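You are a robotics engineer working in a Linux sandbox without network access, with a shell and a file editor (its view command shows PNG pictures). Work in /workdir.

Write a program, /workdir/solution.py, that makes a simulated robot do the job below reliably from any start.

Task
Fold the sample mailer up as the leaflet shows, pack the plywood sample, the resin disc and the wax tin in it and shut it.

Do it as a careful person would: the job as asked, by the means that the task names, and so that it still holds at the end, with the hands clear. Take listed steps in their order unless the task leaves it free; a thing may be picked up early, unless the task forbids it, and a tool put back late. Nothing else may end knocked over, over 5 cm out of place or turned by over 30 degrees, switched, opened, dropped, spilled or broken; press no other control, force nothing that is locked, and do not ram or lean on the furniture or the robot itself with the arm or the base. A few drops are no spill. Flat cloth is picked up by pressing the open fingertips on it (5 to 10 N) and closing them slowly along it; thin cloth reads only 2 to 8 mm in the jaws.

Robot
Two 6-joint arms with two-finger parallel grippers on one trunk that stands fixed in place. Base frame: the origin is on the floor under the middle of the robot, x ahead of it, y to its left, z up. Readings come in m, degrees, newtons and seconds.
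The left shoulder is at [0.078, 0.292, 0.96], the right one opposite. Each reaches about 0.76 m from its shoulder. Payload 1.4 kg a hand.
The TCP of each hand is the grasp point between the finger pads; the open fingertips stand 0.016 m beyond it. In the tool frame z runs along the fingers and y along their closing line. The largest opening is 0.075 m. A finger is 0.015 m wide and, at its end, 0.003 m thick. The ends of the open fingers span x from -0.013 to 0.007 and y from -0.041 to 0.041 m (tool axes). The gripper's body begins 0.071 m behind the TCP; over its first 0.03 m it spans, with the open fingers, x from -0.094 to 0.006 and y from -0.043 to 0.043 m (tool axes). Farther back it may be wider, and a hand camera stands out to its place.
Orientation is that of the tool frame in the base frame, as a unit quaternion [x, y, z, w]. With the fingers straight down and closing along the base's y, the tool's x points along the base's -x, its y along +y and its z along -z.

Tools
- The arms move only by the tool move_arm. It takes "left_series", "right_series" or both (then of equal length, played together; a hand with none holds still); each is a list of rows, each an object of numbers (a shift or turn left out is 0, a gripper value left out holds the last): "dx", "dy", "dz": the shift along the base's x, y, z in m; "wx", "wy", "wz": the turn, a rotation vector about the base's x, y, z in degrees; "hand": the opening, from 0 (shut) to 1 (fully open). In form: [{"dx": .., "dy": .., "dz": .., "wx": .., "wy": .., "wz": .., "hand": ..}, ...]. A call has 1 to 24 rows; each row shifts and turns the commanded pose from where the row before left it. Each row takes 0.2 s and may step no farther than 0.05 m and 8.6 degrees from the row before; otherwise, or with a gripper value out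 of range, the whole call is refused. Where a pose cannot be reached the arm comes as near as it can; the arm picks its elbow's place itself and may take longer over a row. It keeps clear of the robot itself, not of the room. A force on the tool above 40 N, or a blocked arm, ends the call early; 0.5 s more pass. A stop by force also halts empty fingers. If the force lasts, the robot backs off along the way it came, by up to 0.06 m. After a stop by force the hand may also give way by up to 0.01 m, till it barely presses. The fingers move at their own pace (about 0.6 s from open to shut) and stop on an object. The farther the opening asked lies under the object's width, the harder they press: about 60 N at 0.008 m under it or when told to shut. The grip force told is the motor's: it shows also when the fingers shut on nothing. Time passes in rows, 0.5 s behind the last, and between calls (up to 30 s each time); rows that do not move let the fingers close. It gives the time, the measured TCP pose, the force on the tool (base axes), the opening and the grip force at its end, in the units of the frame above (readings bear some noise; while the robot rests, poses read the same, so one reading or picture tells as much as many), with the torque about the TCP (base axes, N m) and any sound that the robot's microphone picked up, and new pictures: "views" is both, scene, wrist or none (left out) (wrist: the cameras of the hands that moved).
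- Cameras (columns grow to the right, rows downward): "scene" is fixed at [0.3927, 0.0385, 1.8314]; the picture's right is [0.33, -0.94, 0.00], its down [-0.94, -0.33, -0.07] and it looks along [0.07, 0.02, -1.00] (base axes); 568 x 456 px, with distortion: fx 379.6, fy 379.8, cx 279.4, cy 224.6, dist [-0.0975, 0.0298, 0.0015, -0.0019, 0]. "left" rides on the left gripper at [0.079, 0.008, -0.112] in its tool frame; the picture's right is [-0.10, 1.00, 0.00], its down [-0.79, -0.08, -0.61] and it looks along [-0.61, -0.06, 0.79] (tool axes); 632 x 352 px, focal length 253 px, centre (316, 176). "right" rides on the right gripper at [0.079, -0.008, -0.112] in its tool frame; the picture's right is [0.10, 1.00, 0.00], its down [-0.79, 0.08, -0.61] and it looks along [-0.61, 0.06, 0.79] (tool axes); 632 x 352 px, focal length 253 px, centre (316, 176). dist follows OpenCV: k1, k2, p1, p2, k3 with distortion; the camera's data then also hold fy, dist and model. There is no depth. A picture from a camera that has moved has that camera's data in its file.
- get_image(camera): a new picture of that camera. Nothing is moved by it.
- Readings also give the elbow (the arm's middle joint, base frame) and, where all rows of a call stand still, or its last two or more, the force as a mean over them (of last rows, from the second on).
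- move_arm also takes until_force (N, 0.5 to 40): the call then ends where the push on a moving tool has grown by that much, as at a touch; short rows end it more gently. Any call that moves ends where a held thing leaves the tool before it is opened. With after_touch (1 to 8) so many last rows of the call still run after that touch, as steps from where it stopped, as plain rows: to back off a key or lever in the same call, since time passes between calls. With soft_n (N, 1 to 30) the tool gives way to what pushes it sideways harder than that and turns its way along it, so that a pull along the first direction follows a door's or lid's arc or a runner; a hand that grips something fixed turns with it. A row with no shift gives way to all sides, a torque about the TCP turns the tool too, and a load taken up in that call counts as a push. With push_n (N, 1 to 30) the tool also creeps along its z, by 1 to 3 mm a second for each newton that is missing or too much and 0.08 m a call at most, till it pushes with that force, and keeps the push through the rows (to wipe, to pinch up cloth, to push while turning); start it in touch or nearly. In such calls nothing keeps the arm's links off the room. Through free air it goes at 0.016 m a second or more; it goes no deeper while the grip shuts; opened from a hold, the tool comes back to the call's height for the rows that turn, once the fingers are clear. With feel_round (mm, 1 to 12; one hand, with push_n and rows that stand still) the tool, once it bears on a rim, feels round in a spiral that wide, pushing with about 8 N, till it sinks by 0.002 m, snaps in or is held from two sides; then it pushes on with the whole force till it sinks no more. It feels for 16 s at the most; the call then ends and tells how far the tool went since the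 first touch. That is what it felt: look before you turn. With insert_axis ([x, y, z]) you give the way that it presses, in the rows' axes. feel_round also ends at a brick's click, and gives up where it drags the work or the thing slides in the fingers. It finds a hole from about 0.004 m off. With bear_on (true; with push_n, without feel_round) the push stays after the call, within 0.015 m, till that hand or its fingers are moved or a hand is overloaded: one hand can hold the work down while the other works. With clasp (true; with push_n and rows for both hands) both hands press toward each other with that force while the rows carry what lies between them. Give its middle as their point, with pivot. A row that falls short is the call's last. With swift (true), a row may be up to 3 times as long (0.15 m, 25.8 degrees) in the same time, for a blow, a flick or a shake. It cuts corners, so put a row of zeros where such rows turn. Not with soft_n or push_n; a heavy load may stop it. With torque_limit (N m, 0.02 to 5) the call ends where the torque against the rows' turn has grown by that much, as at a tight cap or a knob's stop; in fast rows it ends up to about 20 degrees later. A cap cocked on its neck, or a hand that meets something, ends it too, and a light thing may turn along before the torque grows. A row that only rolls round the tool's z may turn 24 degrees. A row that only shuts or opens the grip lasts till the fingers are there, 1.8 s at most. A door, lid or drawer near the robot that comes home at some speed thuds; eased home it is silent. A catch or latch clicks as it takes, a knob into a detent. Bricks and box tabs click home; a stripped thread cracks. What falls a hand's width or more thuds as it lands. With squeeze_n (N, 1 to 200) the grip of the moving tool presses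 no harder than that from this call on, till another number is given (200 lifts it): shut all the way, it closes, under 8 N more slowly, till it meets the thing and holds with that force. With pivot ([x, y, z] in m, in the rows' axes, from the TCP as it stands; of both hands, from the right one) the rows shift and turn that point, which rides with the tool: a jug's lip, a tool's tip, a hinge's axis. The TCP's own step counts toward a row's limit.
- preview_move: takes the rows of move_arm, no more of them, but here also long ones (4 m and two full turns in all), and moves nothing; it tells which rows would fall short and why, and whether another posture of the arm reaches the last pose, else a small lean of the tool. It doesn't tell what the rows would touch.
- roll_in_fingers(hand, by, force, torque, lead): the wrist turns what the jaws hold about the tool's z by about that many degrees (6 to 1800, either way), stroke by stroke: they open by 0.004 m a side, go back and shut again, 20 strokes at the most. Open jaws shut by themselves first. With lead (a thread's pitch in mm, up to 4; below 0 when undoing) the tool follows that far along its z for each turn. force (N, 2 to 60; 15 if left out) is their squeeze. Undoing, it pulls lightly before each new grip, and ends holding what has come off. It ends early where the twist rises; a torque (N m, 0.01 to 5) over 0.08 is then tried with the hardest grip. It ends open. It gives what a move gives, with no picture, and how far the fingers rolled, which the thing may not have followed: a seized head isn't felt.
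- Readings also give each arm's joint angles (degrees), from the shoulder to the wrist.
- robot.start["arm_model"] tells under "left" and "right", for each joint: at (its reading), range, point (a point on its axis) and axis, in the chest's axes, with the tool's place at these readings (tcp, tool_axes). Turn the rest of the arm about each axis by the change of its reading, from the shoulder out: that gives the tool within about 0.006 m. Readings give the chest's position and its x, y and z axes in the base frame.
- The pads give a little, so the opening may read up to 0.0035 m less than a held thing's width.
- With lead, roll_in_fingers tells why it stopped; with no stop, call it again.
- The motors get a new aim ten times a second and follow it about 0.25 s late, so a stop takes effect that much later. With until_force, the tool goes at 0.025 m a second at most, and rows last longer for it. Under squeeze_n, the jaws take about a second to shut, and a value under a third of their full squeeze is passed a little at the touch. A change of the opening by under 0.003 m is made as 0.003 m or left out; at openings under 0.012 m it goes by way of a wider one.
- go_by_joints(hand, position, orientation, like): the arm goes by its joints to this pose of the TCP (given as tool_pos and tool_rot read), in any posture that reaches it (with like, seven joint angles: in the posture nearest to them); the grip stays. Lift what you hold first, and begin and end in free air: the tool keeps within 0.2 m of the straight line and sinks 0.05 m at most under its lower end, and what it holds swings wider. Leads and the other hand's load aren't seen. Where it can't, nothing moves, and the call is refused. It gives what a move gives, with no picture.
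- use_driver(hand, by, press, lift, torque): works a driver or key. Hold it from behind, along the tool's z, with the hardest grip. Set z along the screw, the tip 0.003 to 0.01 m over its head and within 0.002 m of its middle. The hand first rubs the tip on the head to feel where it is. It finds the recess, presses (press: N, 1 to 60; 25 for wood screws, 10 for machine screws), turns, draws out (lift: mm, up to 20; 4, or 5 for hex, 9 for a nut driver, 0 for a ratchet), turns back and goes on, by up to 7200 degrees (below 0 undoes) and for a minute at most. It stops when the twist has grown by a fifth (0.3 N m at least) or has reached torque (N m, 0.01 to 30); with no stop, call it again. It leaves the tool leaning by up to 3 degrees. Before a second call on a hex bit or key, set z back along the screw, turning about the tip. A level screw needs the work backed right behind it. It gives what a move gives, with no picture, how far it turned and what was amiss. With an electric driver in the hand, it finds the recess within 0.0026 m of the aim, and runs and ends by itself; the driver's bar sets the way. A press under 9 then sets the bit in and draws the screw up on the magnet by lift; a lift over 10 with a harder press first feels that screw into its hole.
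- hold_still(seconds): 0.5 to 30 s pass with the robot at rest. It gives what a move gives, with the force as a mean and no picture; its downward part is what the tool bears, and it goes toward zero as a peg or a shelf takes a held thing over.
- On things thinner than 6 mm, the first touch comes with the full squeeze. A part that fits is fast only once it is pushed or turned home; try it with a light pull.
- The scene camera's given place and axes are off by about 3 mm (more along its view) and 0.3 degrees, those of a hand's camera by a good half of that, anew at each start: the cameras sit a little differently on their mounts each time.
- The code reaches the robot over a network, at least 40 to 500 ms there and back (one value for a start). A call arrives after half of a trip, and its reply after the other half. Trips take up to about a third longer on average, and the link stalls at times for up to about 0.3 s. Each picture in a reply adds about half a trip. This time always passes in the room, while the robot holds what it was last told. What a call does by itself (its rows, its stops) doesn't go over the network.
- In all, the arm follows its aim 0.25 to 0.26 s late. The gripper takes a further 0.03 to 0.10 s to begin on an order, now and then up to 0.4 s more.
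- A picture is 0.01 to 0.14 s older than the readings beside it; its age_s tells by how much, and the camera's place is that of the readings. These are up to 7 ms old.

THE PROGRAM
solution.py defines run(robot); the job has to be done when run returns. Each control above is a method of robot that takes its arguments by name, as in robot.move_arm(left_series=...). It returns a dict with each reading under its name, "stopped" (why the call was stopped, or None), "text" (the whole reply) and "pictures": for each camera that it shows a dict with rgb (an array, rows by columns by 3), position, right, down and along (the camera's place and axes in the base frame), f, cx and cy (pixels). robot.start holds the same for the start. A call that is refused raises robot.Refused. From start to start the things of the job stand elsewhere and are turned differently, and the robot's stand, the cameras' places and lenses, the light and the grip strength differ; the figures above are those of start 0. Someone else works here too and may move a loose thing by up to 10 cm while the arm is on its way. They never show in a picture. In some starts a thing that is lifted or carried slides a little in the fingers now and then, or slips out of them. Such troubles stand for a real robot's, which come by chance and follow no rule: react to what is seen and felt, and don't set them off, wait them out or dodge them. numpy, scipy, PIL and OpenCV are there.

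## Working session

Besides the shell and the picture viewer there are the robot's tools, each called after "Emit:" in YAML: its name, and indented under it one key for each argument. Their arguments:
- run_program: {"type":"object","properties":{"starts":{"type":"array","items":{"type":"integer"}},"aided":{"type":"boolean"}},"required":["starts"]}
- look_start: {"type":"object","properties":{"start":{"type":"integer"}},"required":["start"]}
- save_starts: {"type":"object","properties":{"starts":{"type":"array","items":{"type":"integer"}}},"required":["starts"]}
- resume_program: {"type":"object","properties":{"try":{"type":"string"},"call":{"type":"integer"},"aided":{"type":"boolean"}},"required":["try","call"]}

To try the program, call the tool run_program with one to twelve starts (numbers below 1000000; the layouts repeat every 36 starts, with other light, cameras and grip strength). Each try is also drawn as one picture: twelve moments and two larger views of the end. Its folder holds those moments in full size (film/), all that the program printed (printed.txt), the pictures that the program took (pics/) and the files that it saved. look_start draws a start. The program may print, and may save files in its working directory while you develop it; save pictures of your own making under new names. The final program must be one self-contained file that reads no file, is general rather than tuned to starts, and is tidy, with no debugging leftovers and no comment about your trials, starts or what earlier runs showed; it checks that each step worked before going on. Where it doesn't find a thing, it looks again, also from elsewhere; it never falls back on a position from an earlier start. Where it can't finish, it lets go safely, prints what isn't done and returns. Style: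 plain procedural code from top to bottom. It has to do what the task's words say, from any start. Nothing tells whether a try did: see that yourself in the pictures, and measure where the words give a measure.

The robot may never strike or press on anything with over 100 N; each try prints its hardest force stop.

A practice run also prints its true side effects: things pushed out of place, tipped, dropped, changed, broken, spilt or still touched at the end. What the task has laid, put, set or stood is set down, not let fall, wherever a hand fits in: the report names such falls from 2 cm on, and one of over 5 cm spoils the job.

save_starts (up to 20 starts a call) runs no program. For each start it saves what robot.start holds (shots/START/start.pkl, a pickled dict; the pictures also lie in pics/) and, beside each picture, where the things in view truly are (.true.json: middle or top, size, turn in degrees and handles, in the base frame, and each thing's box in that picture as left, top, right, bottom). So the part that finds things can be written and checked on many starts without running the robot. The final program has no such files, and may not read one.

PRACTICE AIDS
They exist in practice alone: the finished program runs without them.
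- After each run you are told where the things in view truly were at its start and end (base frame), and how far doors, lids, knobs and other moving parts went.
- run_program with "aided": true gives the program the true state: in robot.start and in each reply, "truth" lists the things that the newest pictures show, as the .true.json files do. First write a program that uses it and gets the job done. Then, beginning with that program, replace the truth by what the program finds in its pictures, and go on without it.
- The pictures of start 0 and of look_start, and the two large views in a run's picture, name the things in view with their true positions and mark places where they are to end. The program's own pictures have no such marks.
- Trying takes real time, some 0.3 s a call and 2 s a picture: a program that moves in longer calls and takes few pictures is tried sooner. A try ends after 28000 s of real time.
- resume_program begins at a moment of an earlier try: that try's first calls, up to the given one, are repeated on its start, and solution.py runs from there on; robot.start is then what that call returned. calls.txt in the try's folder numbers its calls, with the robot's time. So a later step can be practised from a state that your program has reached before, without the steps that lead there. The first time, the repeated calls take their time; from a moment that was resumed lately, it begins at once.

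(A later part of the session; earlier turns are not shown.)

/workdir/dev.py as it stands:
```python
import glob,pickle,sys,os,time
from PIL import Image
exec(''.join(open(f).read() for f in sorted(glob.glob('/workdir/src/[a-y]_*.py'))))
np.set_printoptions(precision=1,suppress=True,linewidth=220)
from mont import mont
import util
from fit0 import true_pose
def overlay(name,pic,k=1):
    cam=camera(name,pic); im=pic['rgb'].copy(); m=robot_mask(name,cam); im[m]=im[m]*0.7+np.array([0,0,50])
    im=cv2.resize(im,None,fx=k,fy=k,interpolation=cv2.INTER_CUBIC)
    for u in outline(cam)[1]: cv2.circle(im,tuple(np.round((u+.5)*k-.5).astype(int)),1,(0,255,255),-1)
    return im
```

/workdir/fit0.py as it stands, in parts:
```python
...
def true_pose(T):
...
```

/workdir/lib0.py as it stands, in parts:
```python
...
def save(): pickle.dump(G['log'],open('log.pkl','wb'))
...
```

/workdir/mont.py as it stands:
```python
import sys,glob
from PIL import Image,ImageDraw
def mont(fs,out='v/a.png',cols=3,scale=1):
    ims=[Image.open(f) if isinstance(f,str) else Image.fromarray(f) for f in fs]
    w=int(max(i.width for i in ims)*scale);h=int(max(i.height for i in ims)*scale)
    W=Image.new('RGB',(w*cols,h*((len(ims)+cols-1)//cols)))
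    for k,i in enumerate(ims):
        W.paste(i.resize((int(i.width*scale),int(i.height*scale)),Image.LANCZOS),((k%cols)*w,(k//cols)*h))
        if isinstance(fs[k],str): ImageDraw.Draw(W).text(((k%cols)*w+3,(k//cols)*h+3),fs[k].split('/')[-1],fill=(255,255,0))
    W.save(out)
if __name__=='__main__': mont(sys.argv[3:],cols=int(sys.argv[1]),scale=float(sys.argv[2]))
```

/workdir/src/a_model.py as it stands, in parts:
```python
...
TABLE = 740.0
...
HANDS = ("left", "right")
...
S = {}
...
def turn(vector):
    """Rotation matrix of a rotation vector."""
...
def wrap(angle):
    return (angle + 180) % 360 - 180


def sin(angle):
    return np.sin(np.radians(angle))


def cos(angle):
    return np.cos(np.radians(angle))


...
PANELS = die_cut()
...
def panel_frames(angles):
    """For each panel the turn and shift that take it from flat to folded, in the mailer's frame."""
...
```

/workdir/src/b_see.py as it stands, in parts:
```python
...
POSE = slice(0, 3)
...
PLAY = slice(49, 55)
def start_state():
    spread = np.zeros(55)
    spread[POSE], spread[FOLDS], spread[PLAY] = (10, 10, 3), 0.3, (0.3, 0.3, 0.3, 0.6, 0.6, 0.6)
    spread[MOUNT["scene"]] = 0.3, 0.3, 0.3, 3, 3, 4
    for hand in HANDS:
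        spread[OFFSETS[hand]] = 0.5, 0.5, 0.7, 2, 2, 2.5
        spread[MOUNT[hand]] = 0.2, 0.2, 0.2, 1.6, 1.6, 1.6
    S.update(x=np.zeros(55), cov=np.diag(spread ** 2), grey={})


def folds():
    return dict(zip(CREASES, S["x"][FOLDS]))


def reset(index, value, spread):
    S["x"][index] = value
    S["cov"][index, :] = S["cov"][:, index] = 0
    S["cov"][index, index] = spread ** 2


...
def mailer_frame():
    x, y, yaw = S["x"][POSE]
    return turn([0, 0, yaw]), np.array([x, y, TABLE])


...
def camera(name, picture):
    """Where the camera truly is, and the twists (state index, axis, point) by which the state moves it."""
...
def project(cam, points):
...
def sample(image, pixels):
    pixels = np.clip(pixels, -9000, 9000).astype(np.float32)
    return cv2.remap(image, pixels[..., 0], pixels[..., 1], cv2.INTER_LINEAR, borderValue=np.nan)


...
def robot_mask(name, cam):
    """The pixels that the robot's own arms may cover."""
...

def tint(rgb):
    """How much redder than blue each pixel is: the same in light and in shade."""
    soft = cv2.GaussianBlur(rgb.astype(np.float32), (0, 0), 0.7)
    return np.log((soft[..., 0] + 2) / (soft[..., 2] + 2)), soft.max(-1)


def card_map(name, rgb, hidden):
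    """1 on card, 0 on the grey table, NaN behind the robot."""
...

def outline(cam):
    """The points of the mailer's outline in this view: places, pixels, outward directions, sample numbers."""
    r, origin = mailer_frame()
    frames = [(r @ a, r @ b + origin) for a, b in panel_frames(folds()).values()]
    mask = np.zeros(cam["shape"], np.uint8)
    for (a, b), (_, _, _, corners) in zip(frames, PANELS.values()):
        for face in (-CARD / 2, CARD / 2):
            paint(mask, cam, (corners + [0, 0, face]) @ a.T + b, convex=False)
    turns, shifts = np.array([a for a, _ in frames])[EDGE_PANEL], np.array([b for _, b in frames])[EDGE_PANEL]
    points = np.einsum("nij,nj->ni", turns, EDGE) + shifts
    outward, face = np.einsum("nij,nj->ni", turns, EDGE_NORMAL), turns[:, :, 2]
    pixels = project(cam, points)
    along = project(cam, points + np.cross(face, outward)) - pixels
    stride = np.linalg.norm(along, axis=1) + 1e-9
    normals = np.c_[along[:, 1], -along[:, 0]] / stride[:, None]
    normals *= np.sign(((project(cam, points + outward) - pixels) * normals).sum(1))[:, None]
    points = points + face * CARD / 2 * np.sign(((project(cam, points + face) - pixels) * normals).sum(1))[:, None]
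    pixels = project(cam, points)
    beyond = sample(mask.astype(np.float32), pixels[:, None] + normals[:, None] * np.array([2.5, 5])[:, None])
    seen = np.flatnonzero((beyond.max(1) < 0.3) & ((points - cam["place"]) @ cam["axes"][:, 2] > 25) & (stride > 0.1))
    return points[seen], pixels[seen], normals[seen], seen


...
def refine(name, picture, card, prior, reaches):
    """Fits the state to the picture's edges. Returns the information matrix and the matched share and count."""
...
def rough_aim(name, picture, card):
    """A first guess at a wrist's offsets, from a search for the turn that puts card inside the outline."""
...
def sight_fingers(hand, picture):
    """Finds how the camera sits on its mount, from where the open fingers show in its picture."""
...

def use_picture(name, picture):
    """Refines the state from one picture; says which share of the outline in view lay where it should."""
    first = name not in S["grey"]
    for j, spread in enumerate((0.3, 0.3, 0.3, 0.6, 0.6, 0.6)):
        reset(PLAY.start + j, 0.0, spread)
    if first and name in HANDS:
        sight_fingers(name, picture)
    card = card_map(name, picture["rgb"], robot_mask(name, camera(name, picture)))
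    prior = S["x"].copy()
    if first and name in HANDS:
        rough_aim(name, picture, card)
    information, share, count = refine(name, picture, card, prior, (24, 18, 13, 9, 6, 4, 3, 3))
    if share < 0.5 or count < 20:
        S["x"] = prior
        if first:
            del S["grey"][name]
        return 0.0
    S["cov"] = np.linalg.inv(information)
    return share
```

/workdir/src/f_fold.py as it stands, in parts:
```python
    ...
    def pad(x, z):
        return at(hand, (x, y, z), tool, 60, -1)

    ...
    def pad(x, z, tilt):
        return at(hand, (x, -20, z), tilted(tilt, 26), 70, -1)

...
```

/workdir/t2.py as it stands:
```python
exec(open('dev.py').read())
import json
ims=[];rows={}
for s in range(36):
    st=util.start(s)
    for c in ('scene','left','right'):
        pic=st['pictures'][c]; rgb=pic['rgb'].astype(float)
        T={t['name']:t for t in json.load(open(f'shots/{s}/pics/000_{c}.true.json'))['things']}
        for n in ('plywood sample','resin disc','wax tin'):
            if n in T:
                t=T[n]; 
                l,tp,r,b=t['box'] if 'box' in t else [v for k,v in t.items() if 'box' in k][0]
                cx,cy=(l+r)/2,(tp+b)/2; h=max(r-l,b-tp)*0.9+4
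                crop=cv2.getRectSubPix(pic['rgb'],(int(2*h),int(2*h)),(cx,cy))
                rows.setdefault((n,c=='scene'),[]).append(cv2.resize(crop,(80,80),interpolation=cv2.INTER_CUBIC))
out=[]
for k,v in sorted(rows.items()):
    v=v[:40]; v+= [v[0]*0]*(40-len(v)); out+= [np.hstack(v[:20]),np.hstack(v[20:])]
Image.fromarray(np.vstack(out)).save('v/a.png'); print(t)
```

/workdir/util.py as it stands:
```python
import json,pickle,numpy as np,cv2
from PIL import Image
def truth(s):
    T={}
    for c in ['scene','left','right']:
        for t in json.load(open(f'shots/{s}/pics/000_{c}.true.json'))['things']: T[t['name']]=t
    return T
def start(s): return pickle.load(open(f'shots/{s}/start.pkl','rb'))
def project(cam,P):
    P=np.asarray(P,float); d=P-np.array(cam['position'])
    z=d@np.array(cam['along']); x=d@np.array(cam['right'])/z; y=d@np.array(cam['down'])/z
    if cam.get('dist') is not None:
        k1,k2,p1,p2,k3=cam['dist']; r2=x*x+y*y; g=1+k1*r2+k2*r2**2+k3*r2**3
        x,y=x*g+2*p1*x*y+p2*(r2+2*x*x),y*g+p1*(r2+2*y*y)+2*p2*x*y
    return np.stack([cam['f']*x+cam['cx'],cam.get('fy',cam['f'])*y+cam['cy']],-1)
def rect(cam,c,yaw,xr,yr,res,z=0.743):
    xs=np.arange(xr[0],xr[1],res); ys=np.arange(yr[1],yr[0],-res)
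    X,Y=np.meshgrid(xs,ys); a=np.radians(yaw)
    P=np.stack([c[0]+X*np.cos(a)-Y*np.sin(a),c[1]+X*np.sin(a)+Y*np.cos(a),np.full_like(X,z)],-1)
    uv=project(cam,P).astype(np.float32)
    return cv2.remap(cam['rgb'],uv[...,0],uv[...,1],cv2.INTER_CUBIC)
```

View /workdir/v/a.png

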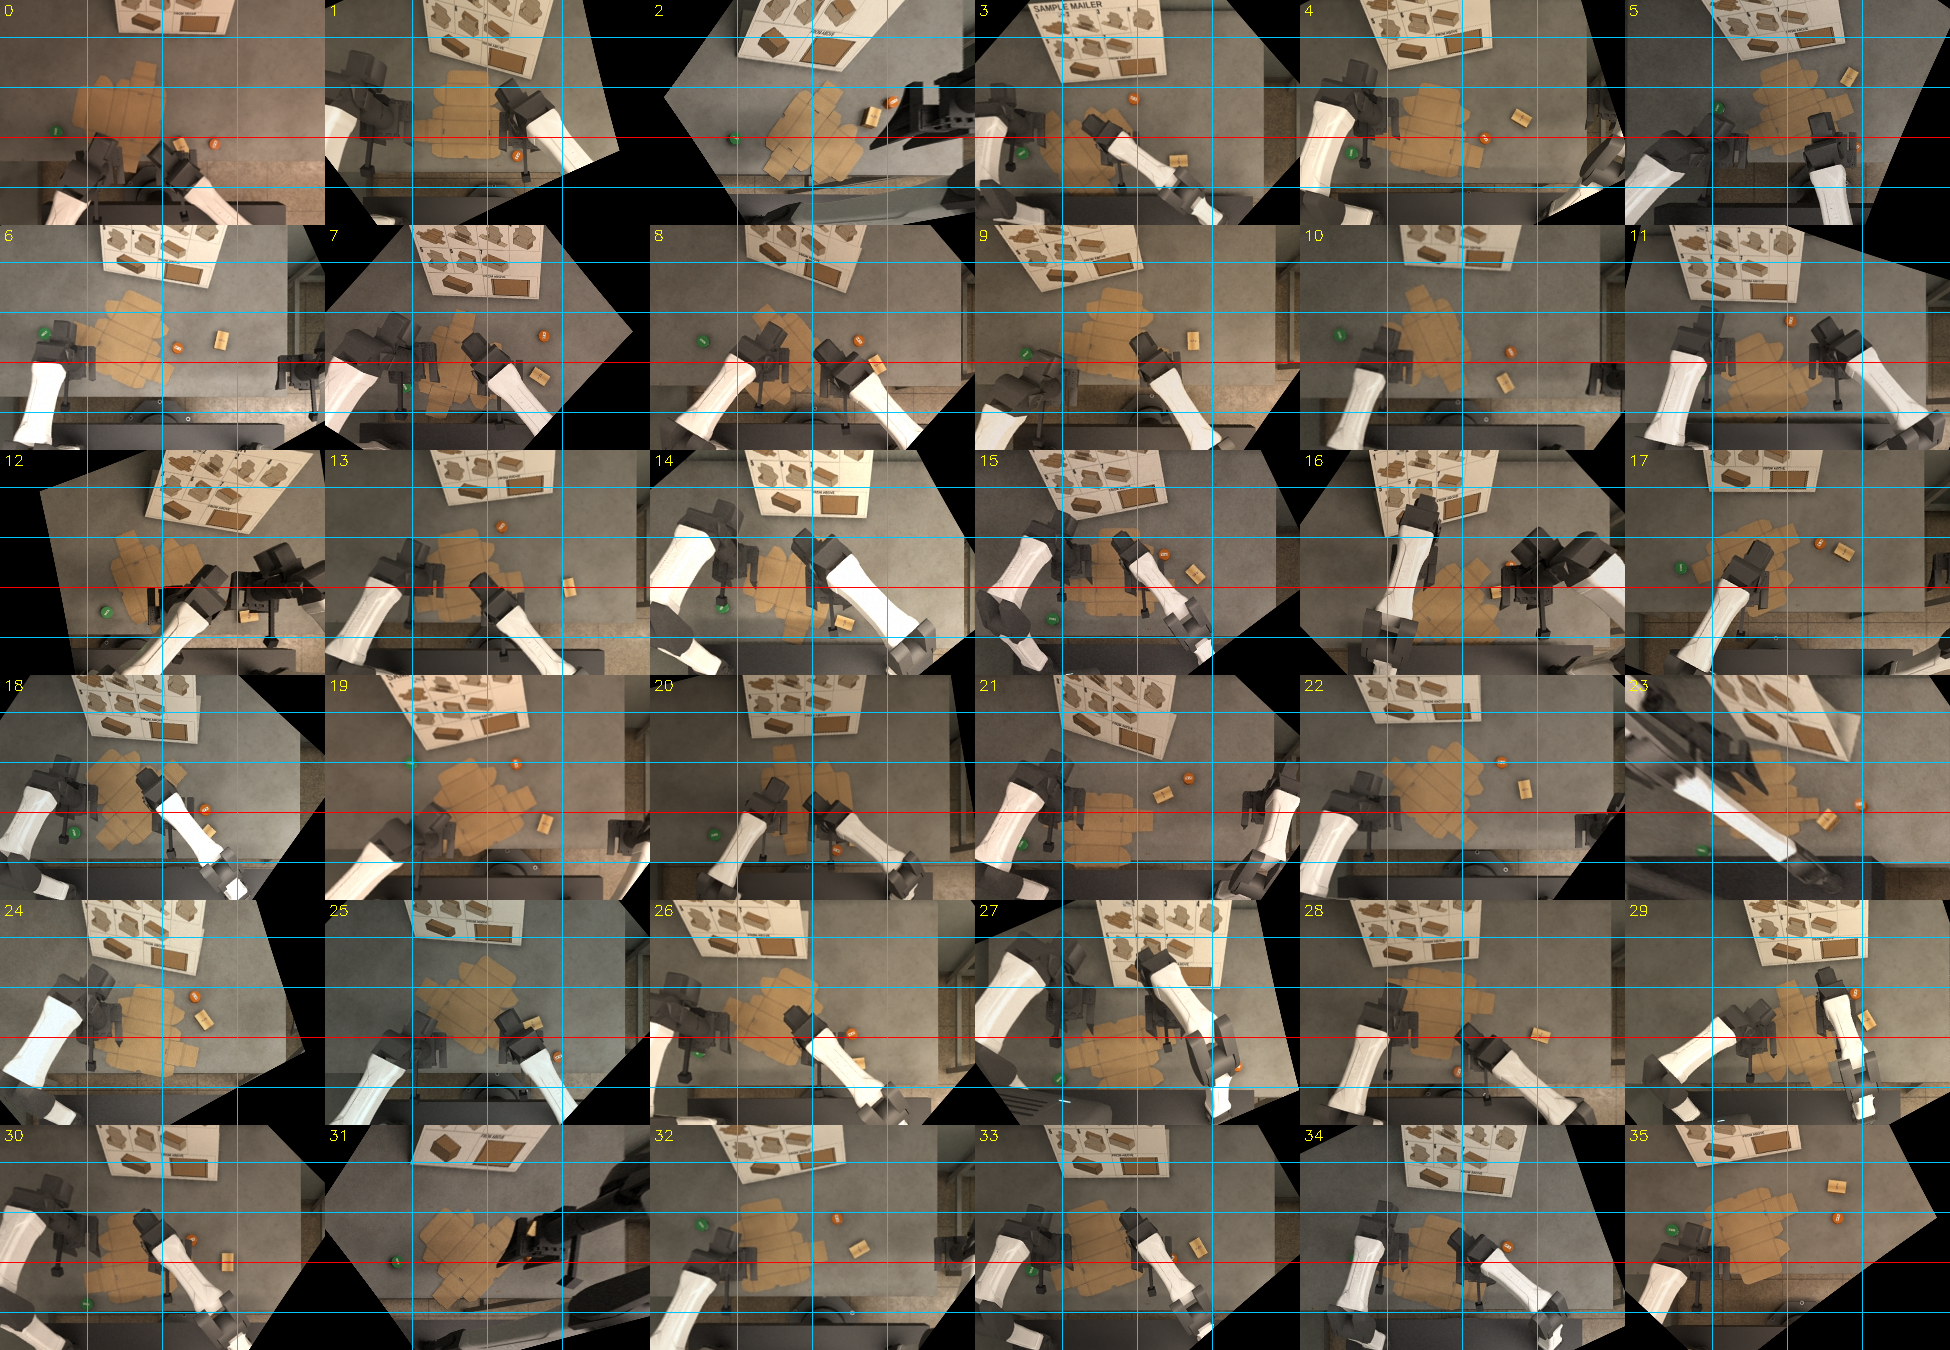

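```bash
cd /workdir && rm v/a.png; python3 -c "
import json
print([t for t in json.load(open('shots/0/pics/000_scene.true.json'))['things'] if 'ply' in t['name']])"; sed -i "s/l,tp,r,b=t\['box'\].*/l,tp,r,b=[v for k,v in t.items() if isinstance(v,list) and len(v)==4][0]/" t2.py; python3 t2.py
```

```text
[{'name': 'plywood sample', 'centre': [0.366, -0.074, 0.749], 'size': [0.045, 0.07, 0.018], 'yaw': -64.0, 'tilt': 0, 'foot_top_z': [0.74, 0.758], 'box': [304, 261, 323, 286]}]Traceback (most recent call last):
  File "/workdir/t2.py", line 12, in <module>
    l,tp,r,b=[v for k,v in t.items() if isinstance(v,list) and len(v)==4][0]
             ~~~~~~~~~~~~~~~~~~~~~~~~~~~~~~~~~~~~~~~~~~~~~~~~~~~~~~~~~~~~^^^
IndexError: list index out of range
```

```bash
cd /workdir && sed -i "s/if n in T:/if n in T and 'box' in T[n]:/" t2.py; python3 t2.py && ls v/a.png
```

```text
{'name': 'wax tin', 'centre': [0.532, 0.46, 0.749], 'size': [0.048, 0.046, 0.018], 'yaw': 81.0, 'tilt': 0, 'foot_top_z': [0.74, 0.758], 'box': [472, 165, 509, 194]}
v/a.png
```

View /workdir/v/a.png

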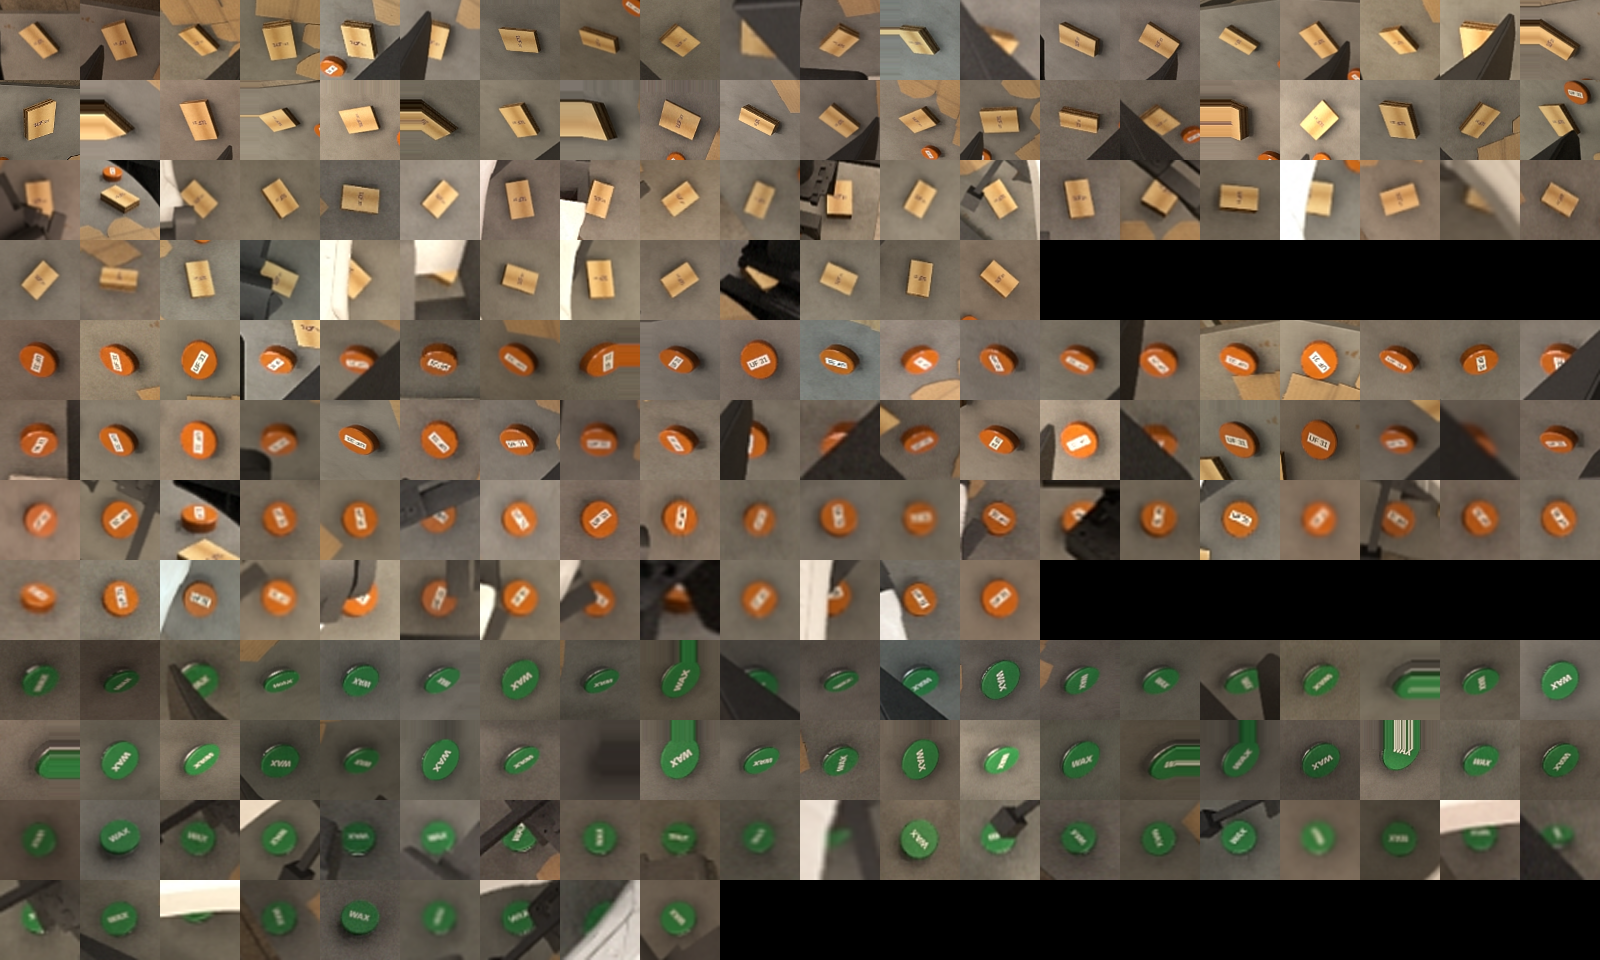

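```bash
cd /workdir && cat > t3.py <<'E'
exec(open('dev.py').read())
import json
R={}
for s in range(36):
    st=util.start(s); TT=util.truth(s)
    for c in ('scene',):
        start_state(); S.update(reply=st)
        pic=st['pictures'][c]; cam=camera(c,pic); hid=robot_mask(c,cam); card=card_map(c,pic['rgb'],hid)
        L=np.log(pic['rgb'].astype(np.float32)+2); L[hid]=np.nan
        for n in ('plywood sample','resin disc','wax tin','sample mailer'):
            if n not in TT: continue
            p=np.array(TT[n]['centre'])*1000
            a=np.radians(np.arange(0,360,10)); ring=np.c_[np.cos(a),np.sin(a),0*a]
            m=n=='sample mailer'
            i=sample(L,project(cam,(p+[0,0,0 if m else 9]+ring*(35 if m else 17))[None]))[0]; o=sample(L,project(cam,(p-[0,0,9]+ring*(235 if m else 55))[None]))[0]
            if np.isnan(i).mean()>.3 or np.isnan(o).mean()>.6: continue
            i,o=np.nanmedian(i,0),np.nanmedian(o,0)
            R.setdefault(n,[]).append([i[0]-i[2]-S['grey'][c],i[1]-i[0]-(o[1]-o[0]),i[0]-o[0],i[1]-o[1],i[2]-o[2],o[0]-o[2]-S['grey'][c],o[1]-o[0],S['grey'][c],np.exp(i[0]),np.exp(o[0])])
np.set_printoptions(precision=2)
print('RB-grey, GR rel, dR, dG, dB, table RB-grey, table GR, grey, R, Rtable')
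for n,v in R.items(): print(n,len(v)); print(np.percentile(v,[0,10,50,90,100],axis=0))
E
python3 t3.py
```

```text
RB-grey, GR rel, dR, dG, dB, table RB-grey, table GR, grey, R, Rtable
resin disc 20
[[  0.25  -0.55   0.16  -0.22  -1.09  -0.03  -0.17  -0.19 125.58 103.54]
 [  0.47  -0.54   0.2   -0.2   -0.99  -0.02  -0.15   0.17 155.39 111.99]
 [  1.13  -0.51   0.34  -0.17  -0.79  -0.    -0.1    0.26 173.55 126.04]
 [  1.38  -0.28   0.37  -0.09  -0.29   0.03  -0.07   0.32 199.4  150.62]
 [  1.57  -0.16   0.4   -0.    -0.02   0.43  -0.05   0.35 208.36 153.82]]
wax tin 14
[[ -0.34   0.59  -0.7   -0.03  -0.41  -0.03  -0.16   0.18  42.74  75.48]
 [ -0.33   0.64  -0.67   0.09  -0.4   -0.03  -0.14   0.18  43.68  80.51]
 [ -0.28   0.75  -0.61   0.14  -0.33  -0.02  -0.1    0.27  47.15  88.58]
 [ -0.24   0.81  -0.54   0.19  -0.29  -0.    -0.06   0.33  62.52 110.06]
 [ -0.23   0.81  -0.37   0.25  -0.16   0.01  -0.05   0.35  78.2  116.24]]
sample mailer 22
[[  0.39  -0.26   0.21   0.06  -0.19  -0.01  -0.19   0.11 133.15  82.13]
 [  0.39  -0.19   0.23   0.08  -0.15  -0.    -0.15   0.18 140.12  98.04]
 [  0.41  -0.16   0.3    0.14  -0.04   0.04  -0.1    0.27 155.99 117.27]
 [  0.42  -0.13   0.41   0.24   0.07   0.12  -0.07   0.33 174.   132.12]
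 [  0.42  -0.13   0.64   0.37   0.27   0.17  -0.     0.35 206.31 148.86]]
plywood sample 20
[[  0.35  -0.17   0.45   0.29  -0.04  -0.02  -0.15  -0.19 172.38 101.35]
 [  0.39  -0.15   0.46   0.33   0.03  -0.02  -0.14   0.18 189.79 106.99]
 [  0.45  -0.14   0.52   0.38   0.08  -0.    -0.1    0.24 205.21 121.94]
 [  0.49  -0.12   0.58   0.43   0.14   0.03  -0.08   0.32 227.86 140.05]
 [  0.84  -0.1    0.6    0.47   0.15   0.42  -0.07   0.34 248.95 152.37]]
```

```bash
cd /workdir && python3 - <<'E'
s=open('src/b_see.py').read()
old=s[s.index('def tint(rgb):'):s.index('def outline(cam):')]
new='''def view_of(name, picture):
    """A picture's camera and its logarithmic colours, NaN behind the robot."""
    cam = camera(name, picture)
    logs = np.log(cv2.GaussianBlur(picture["rgb"].astype(np.float32), (0, 0), 0.7) + 2)
    logs[robot_mask(name, cam)] = np.nan
    return {"name": name, "cam": cam, "logs": logs}


def from_above(view, xs, ys, height=0.0):
    """The view's colours on a level grid: rows along x, columns along y."""
    points = np.stack([*np.meshgrid(xs, ys, indexing="ij"), np.full((len(xs), len(ys)), TABLE + height)], -1)
    logs = sample(view["logs"], project(view["cam"], points))
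    logs[(points - view["cam"]["place"]) @ view["cam"]["axes"][:, 2] < 25] = np.nan
    return logs


def hues(view, logs):
    """How much redder than blue, and greener than red, these colours are than the table: the same in shade."""
    if view["name"] not in S["grey"]:
        table = from_above(view, np.arange(360, 550, 4), np.arange(-440, 440, 4)).reshape(-1, 3)
        table = table[table.min(1) > 3.4] @ np.array([[1, -1], [0, 1], [-1, 0]])
        if len(table) < 300:
            return np.zeros((2, *logs.shape[:-1]), np.float32) * np.nan
        S["grey"][view["name"]] = np.median(table[abs(table[:, 0] - np.percentile(table[:, 0], 15)) < 0.13], 0)
    red, green = S["grey"][view["name"]].astype(np.float32)
    return logs[..., 0] - logs[..., 2] - red, logs[..., 1] - logs[..., 0] - green


def card_map(view, logs):
    """1 on card, 0 on the grey table, NaN behind the robot."""
    card = np.clip(hues(view, logs)[0] / 0.38, 0, 1)
    card[logs.max(-1) < 3] = 0
    return card


'''
s=s.replace(old,new)
s=s.replace('grey={})','grey={}, sighted=set())')
old=s[s.index('def use_picture'):]
new='''def use_picture(name, picture):
    """Refines the state from one picture; says which share of the outline in view lay where it should."""
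    first = name in HANDS and name not in S["sighted"]
    for j, spread in enumerate((0.3, 0.3, 0.3, 0.6, 0.6, 0.6)):
        reset(PLAY.start + j, 0.0, spread)
    if first:
        sight_fingers(name, picture)
    view = view_of(name, picture)
    card, prior = card_map(view, view["logs"]), S["x"].copy()
    if first:
        rough_aim(name, picture, card)
    information, share, count = refine(name, picture, card, prior, (24, 18, 13, 9, 6, 4, 3, 3))
    if share < 0.5 or count < 20:
        S["x"] = prior
        return 0.0
    S["cov"] = np.linalg.inv(information)
    S["sighted"].add(name)
    return share
'''
s=s.replace(old,new)
open('src/b_see.py','w').write(s)
open('src/bb_find.py','w').write('''

# ---------------------------------------------------------------- finding things on the table

PLY, DISC, TIN = "plywood sample", "resin disc", "wax tin"
SIZE = {PLY: (45, 70), DISC: (44, 44), TIN: (48, 48)}
SEEN_AT = {PLY: 18, DISC: 9, TIN: 16}
CELL = 4.0
XS, YS = np.arange(0, 930, CELL), np.arange(-660, 661, CELL)


def filled(shape, polygons):
    """A mask of polygons that are given in rows and columns."""
    mask = np.zeros(shape, np.uint8)
    for polygon in polygons:
        cv2.fillPoly(mask, [np.round(polygon[:, 1::-1] * 8).astype(np.int32)], 1, shift=3)
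    return mask


def shadow_of_mailer(cam, yaw, height=0.0):
    """The mailer's panels as the camera sees them against a level plane, counted from the mailer's origin."""
    origin, r = mailer_frame()[1], turn([0, 0, yaw])
    eye, polygons = cam["place"] - origin, []
    for (a, b), (_, _, _, corners) in zip(panel_frames(folds()).values(), PANELS.values()):
        points = (corners @ a.T + b) @ r.T
        polygons.append(eye + (points - eye) * (eye[2] - height) / np.maximum(eye[2] - points[:, 2:], 15))
    return polygons


def find_mailer(view):
    """Searches the whole table for the mailer's outline and sets its pose; returns how well it fits, up to 1."""
    logs = from_above(view, XS, YS)
    evidence = np.nan_to_num(2 * card_map(view, logs) - 1)
    evidence[(XS < S.get("edge", 0))[:, None] | np.zeros(len(YS), bool)] = 0
    evidence, best = np.pad(evidence, 70), (-1.0,)
    for yaw in range(-180, 180, 4):
        inside = filled((141, 141), [polygon / CELL + 70 for polygon in shadow_of_mailer(view["cam"], yaw)])
        ring = cv2.dilate(inside, np.ones((11, 11))) - inside
        score = cv2.matchTemplate(evidence, np.float32(inside / inside.sum() - ring / ring.sum()), cv2.TM_CCORR) / 2
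        i, j = np.unravel_index(score.argmax(), score.shape)
        best = max(best, (score[i, j], XS[i], YS[j], yaw))
    for index, spread in enumerate((6, 6, 3)):
        reset(index, best[1 + index], spread)
    return best[0]


def find_edge(views):
    """The x of the table's front edge: where the table's grey gives way to the floor and the robot's base."""
    xs, ys, votes = np.arange(130, 420, 2.0), np.arange(-440, 441, CELL), 0
    for view in views:
        logs = from_above(view, xs, ys)
        red = hues(view, logs)[0]
        grey = abs(red) < 0.11
        level = np.median(logs[..., 1][grey & (xs > 330)[:, None]])
        votes += np.where(grey & (abs(logs[..., 1] - level) < 0.45), 1, np.where(red < 0.32, -1, 0)).sum(1)
    return xs[np.cumsum(votes).argmin()]


def find_leaflet(view):
    """A mask of the table where the leaflet stands."""
    logs = from_above(view, XS, YS)
    red, far = hues(view, logs)[0], (XS > 500)[:, None]
    level = np.median(logs[..., 1][(abs(red) < 0.11) & (abs(XS - 480) < 90)[:, None] & (abs(YS) < 400)])
    white = cv2.morphologyEx(np.uint8(far & (logs[..., 1] > level + 0.35) & (red < 0.25)), cv2.MORPH_OPEN, np.ones((3, 3)))
    count, labels, stats, _ = cv2.connectedComponentsWithStats(cv2.dilate(white, np.ones((5, 5))))
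    if count < 2 or stats[1:, 4].max() < 600:
        return np.zeros(white.shape, np.uint8)
    cells = np.argwhere((labels == 1 + stats[1:, 4].argmax()) & (white > 0))
    return filled(white.shape, [cv2.convexHull(cells.astype(np.int32))[:, 0].astype(float)])


def footprint(item, yaw):
    """The item's outline about its middle."""
    width, length = SIZE[item]
    if item == PLY:
        points = np.array([[-1, -1], [1, -1], [1, 1], [-1, 1]]) * [width / 2, length / 2]
    else:
        points = np.array([[cos(a), sin(a)] for a in range(0, 360, 15)]) * width / 2
    return points @ turn([0, 0, yaw])[:2, :2].T


def item_map(item, view, logs, step):
    """1 where the colour is the item's, else 0."""
    red, green = hues(view, logs)
    if item == TIN:
        return np.clip((green - 0.15) / 0.3, 0, 1) * (logs[..., 1] > 3.6)
    if item == DISC:
        return np.clip((-green - 0.22) / 0.15, 0, 1) * (red > 0.5) * (logs[..., 0] > 3.9)
    light = np.nan_to_num(logs[..., 1], nan=np.nanmedian(logs[..., 1]))
    around = cv2.medianBlur(np.uint8(np.clip(80 * (light - 2.5), 0, 255)), int(70 / step) * 2 + 1) / 80 + 2.5
    return np.clip((light - around - 0.08) / 0.14, 0, 1) * (red > 0.25) * (green > -0.3)


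def find_item(item, view, near=None, step=3.0):
    """Where an item lies in this view: how well it fits, up to 1, and its x, y and yaw."""
    if near is None:
        xs, ys = np.arange(120, 820, step), np.arange(-620, 620, step)
    else:
        xs, ys = (np.arange(middle - 170, middle + 170, step) for middle in near[:2])
    logs = from_above(view, xs, ys, SEEN_AT[item])
    if np.isfinite(logs).mean() < 0.01:
        return 0.0, np.zeros(3)
    evidence = np.nan_to_num(item_map(item, view, logs, step)).astype(np.float32)
    half, best = int(56 / step), (-1.0,)
    for yaw in range(-90, 90, 3) if item == PLY else [0]:
        inside = filled((2 * half + 1,) * 2, [footprint(item, yaw) * (1 - step / 45) / step + half])
        ring = cv2.dilate(inside, cv2.getStructuringElement(cv2.MORPH_ELLIPSE, (int(10 / step) * 2 + 1,) * 2)) - inside
        score = cv2.filter2D(evidence, -1, np.float32(inside / inside.sum() - ring / ring.sum()))
        i, j = np.unravel_index(score.argmax(), score.shape)
        best = max(best, (score[i, j], xs[i], ys[j], yaw))
    return best[0], np.array(best[1:], float)
''')
E
cat > t4.py <<'E'
exec(open('dev.py').read())
import warnings; warnings.simplefilter('ignore')
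ims=[]
for s in range(36):
    st=util.start(s); TT=util.truth(s); S.clear(); start_state(); S.update(reply=st); S['x'][:2]=400,50
    t0=time.time(); pic=st['pictures']['scene']; v=view_of('scene',pic)
    e=find_edge([v]); S['edge']=e; sc=find_mailer(v); c,yaw=true_pose(TT); g=S['x'][POSE].copy()
    sh=use_picture('scene',pic); L=find_leaflet(v)
    err=lambda p:np.r_[p[:2]-c*1000,wrap(p[2]-yaw)]
    mid=L[:,abs(YS)<100].any(1)
    txt=f"{s} edge {e:.0f} leaf {XS[L.any(1)].min() if L.any() else 0:.0f}/{XS[mid].min() if mid.any() else 0:.0f} blank {sc:.2f} {err(g)} {sh:.2f} {err(S['x'][POSE])}"
    for n in SIZE:
        q,p=find_item(n,v); t=TT.get(n)
        d=np.hypot(*(p[:2]-np.array(t['centre'][:2])*1000))
        txt+=f" | {n[:3]} {q:.2f} {d:.0f}"+(f" {wrap(2*(p[2]-t['yaw']))/2:.0f}" if n==PLY else '')
    print(txt,f'{time.time()-t0:.1f}s',flush=True)
    im=np.nan_to_num(np.exp(from_above(v,XS,YS))).clip(0,255).astype(np.uint8); im[L>0,2]//=2; im[int(e/CELL)]=255,0,0
    ims.append(cv2.resize(im[::-1,::-1],None,fx=.7,fy=.7))
Image.fromarray(np.vstack([np.hstack(ims[i:i+6]) for i in range(0,36,6)])).save('v/a.png')
E
python3 t4.py
```

```text
Traceback (most recent call last):
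  File "/workdir/t4.py", line 7, in <module>
    e=find_edge([v]); S['edge']=e; sc=find_mailer(v); c,yaw=true_pose(TT); g=S['x'][POSE].copy()
      ^^^^^^^^^
NameError: name 'find_edge' is not defined. Did you mean: 'find_edges'?
```

```bash
cd /workdir && mv src/bb_find.py src/d_find.py && sed -i 's/find_edge(/find_table_edge(/' src/d_find.py t4.py && python3 t4.py
```

```text
0 edge 204 leaf 820/824 blank 0.67 [ 2.7  2.7 -1. ] 0.93 [0.5 0.6 0. ] | ply 0.12 15 37 | res 0.61 4 | wax 0.75 4 0.6s
1 edge 262 leaf 664/720 blank 0.69 [ 4.3  0.8 -0.7] 1.01 [ 3.2 -0.5 -0.2] | ply 0.20 175 81 | res 0.20 6 | wax 0.00 1049 0.6s
2 edge 250 leaf 668/668 blank 0.77 [-2.  -3.1 -0.6] 0.95 [-7.5  1.6 -0. ] | ply 0.89 8 1 | res 0.62 14 | wax 0.75 6 0.6s
3 edge 184 leaf 628/640 blank 0.44 [13.1 10.1 -0.9] 0.82 [ 8.4  7.  -0.3] | ply 0.59 10 -6 | res 0.62 4 | wax 0.39 21 0.6s
4 edge 218 leaf 680/716 blank 0.77 [ 8.9  5.2 -1.7] 1.00 [6.3 2.6 0.1] | ply 0.86 11 -3 | res 0.68 11 | wax 0.00 1072 0.6s
5 edge 300 leaf 716/724 blank 0.67 [-8.1 -4.5  1.5] 1.02 [-7.8 -4.  -0.1] | ply 0.87 9 1 | res 0.17 19 | wax 0.66 8 0.7s
6 edge 262 leaf 704/716 blank 0.76 [ 6.3 -0.5 -1.2] 1.00 [ 4.2 -0.7 -0.1] | ply 0.85 3 3 | res 0.65 6 | wax 0.22 15 0.7s
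7 edge 210 leaf 656/660 blank 0.39 [ 4.  -0.7 -0.2] 0.87 [ 0.3 -1.7 -0.6] | ply 0.87 1 0 | res 0.68 3 | wax 0.01 33 0.7s
8 edge 304 leaf 704/732 blank 0.27 [ 2.7  3.2 -0.3] 0.78 [ 0.5  3.2 -0.3] | ply 0.57 397 51 | res 0.24 10 | wax 0.74 3 0.7s
9 edge 310 leaf 780/780 blank 0.64 [ 3.6 -0.8 -0.8] 1.01 [ 2.  -2.1 -0.4] | ply 0.81 1 1 | res 0.05 472 | wax 0.00 17 0.7s
10 edge 256 leaf 776/780 blank 0.66 [ 1.3  1.  -0.1] 1.02 [-1.4  1.1 -0. ] | ply 0.88 2 0 | res 0.68 4 | wax 0.71 2 0.7s
11 edge 180 leaf 644/644 blank 0.63 [ 2.3 -3.7  0.6] 0.80 [ 0.9 -3.2 -0.1] | ply 0.23 206 14 | res 0.64 2 | wax 0.00 992 0.7s
12 edge 212 leaf 616/656 blank 0.59 [ 9.9  4.7 -2.1] 1.01 [6.7 2.7 0. ] | ply 0.45 1 -6 | res 0.08 90 | wax 0.79 3 0.7s
13 edge 258 leaf 740/740 blank 0.47 [ 3.7  0.8 -1.5] 1.04 [ 2.9  1.  -0.4] | ply 0.85 5 0 | res 0.67 1 | wax 0.00 978 0.7s
14 edge 266 leaf 684/692 blank 0.34 [-3.5 -3.4 -0.9] 0.99 [-4.  -5.  -0.4] | ply 0.48 8 -9 | res 0.08 378 | wax 0.09 26 0.7s
15 edge 208 leaf 688/704 blank 0.38 [  46.8  121.1 -114.6] 0.00 [  46.8  121.1 -114.6] | ply 0.94 4 0 | res 0.43 9 | wax 0.72 4 0.7s
16 edge 132 leaf 656/680 blank 0.55 [-0.4  1.2  2. ] 0.91 [-0.4  3.4  0.3] | ply 0.52 24 83 | res 0.25 9 | wax 0.00 963 0.7s
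17 edge 302 leaf 788/788 blank 0.49 [-0.7  1.4 -0.6] 0.99 [-4.7  0.5 -0. ] | ply 0.87 7 -1 | res 0.64 6 | wax 0.74 7 0.7s
18 edge 218 leaf 692/700 blank 0.58 [10.1  1.5  0.7] 1.04 [ 6.2 -0.4 -0.1] | ply 0.36 399 -50 | res 0.66 9 | wax 0.21 14 0.7s
19 edge 254 leaf 660/688 blank 0.68 [ 2.2  1.8 -1.7] 0.89 [-0.7  0.6 -0.1] | ply 0.84 5 2 | res 0.66 4 | wax 0.73 6 0.7s
20 edge 206 leaf 716/716 blank 0.48 [-1.4  1.8  0.8] 1.08 [-4.3  2.3  0.3] | ply 0.42 221 7 | res 0.18 20 | wax 0.76 7 0.6s
21 edge 208 leaf 616/616 blank 0.49 [ 1.   0.6 -0. ] 0.79 [ 0.3  0.7 -0.1] | ply 0.87 4 0 | res 0.64 3 | wax 0.00 1087 0.6s
22 edge 254 leaf 768/768 blank 0.82 [-1.5  0.7 -1.5] 1.03 [-5.  -2.3 -0.2] | ply 0.90 4 -1 | res 0.65 4 | wax 0.00 1049 0.6s
23 edge 194 leaf 616/648 blank 0.40 [-16.4  -7.1   2.2] 1.01 [-16.5  -6.6   0.2] | ply 0.79 13 -3 | res 0.57 19 | wax 0.30 1 0.7s
24 edge 258 leaf 656/656 blank 0.65 [-0.9 -2.   1.3] 0.88 [-0.5 -0.5  0.1] | ply 0.91 6 0 | res 0.65 5 | wax 0.00 1088 0.7s
25 edge 260 leaf 780/788 blank 0.70 [2.6 3.4 0.1] 1.04 [-0.3  1.5 -0. ] | ply 0.18 132 -25 | res 0.28 7 | wax 0.00 1008 0.7s
26 edge 210 leaf 728/728 blank 0.59 [ 1.  -0.7  0.7] 1.00 [-0.3 -2.   0.2] | ply 0.28 276 -42 | res 0.69 2 | wax 0.04 46 0.7s
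27 edge 194 leaf 596/600 blank 0.55 [6.2 2.8 0. ] 0.94 [ 5.1 -0.1  0. ] | ply 0.15 530 -24 | res 0.04 408 | wax 0.74 5 0.7s
28 edge 218 leaf 696/712 blank 0.63 [ 9.4  2.9 -1.3] 1.06 [ 6.7  3.  -0.1] | ply 0.88 10 3 | res 0.51 11 | wax 0.00 1054 0.7s
29 edge 222 leaf 692/692 blank 0.46 [14.1  4.6  0.1] 0.87 [9.5 2.9 0.3] | ply 0.67 14 -4 | res 0.04 209 | wax 0.00 941 0.7s
30 edge 208 leaf 732/736 blank 0.49 [-6.4  8.3 -1.4] 1.04 [-6.5  3.3  0. ] | ply 0.94 2 1 | res 0.29 8 | wax 0.73 6 0.7s
31 edge 258 leaf 768/768 blank 0.73 [-2.1 -0.4 -1.2] 0.94 [-3.9  1.8  0.2] | ply 0.48 112 72 | res 0.07 434 | wax 0.77 4 0.7s
32 edge 264 leaf 724/756 blank 0.67 [ 9.1 -0.9 -1.8] 1.00 [ 7.5 -1.3 -0.1] | ply 0.89 5 1 | res 0.64 8 | wax 0.78 5 0.7s
33 edge 210 leaf 748/748 blank 0.57 [-2.7  4.1 -1.7] 1.08 [-3.8  2.4 -0. ] | ply 0.88 2 0 | res 0.03 387 | wax 0.06 28 0.8s
34 edge 214 leaf 668/676 blank 0.50 [ 1.4 -5.4  1.1] 1.00 [ 1.7 -4.4  0.4] | ply 0.25 177 5 | res 0.36 9 | wax 0.00 1086 0.7s
35 edge 354 leaf 800/0 blank 0.65 [  1.  -10.4  -1.7] 0.84 [ -1.5 -10.2   0.1] | ply 0.90 8 1 | res 0.64 5 | wax 0.05 3 0.7s
```

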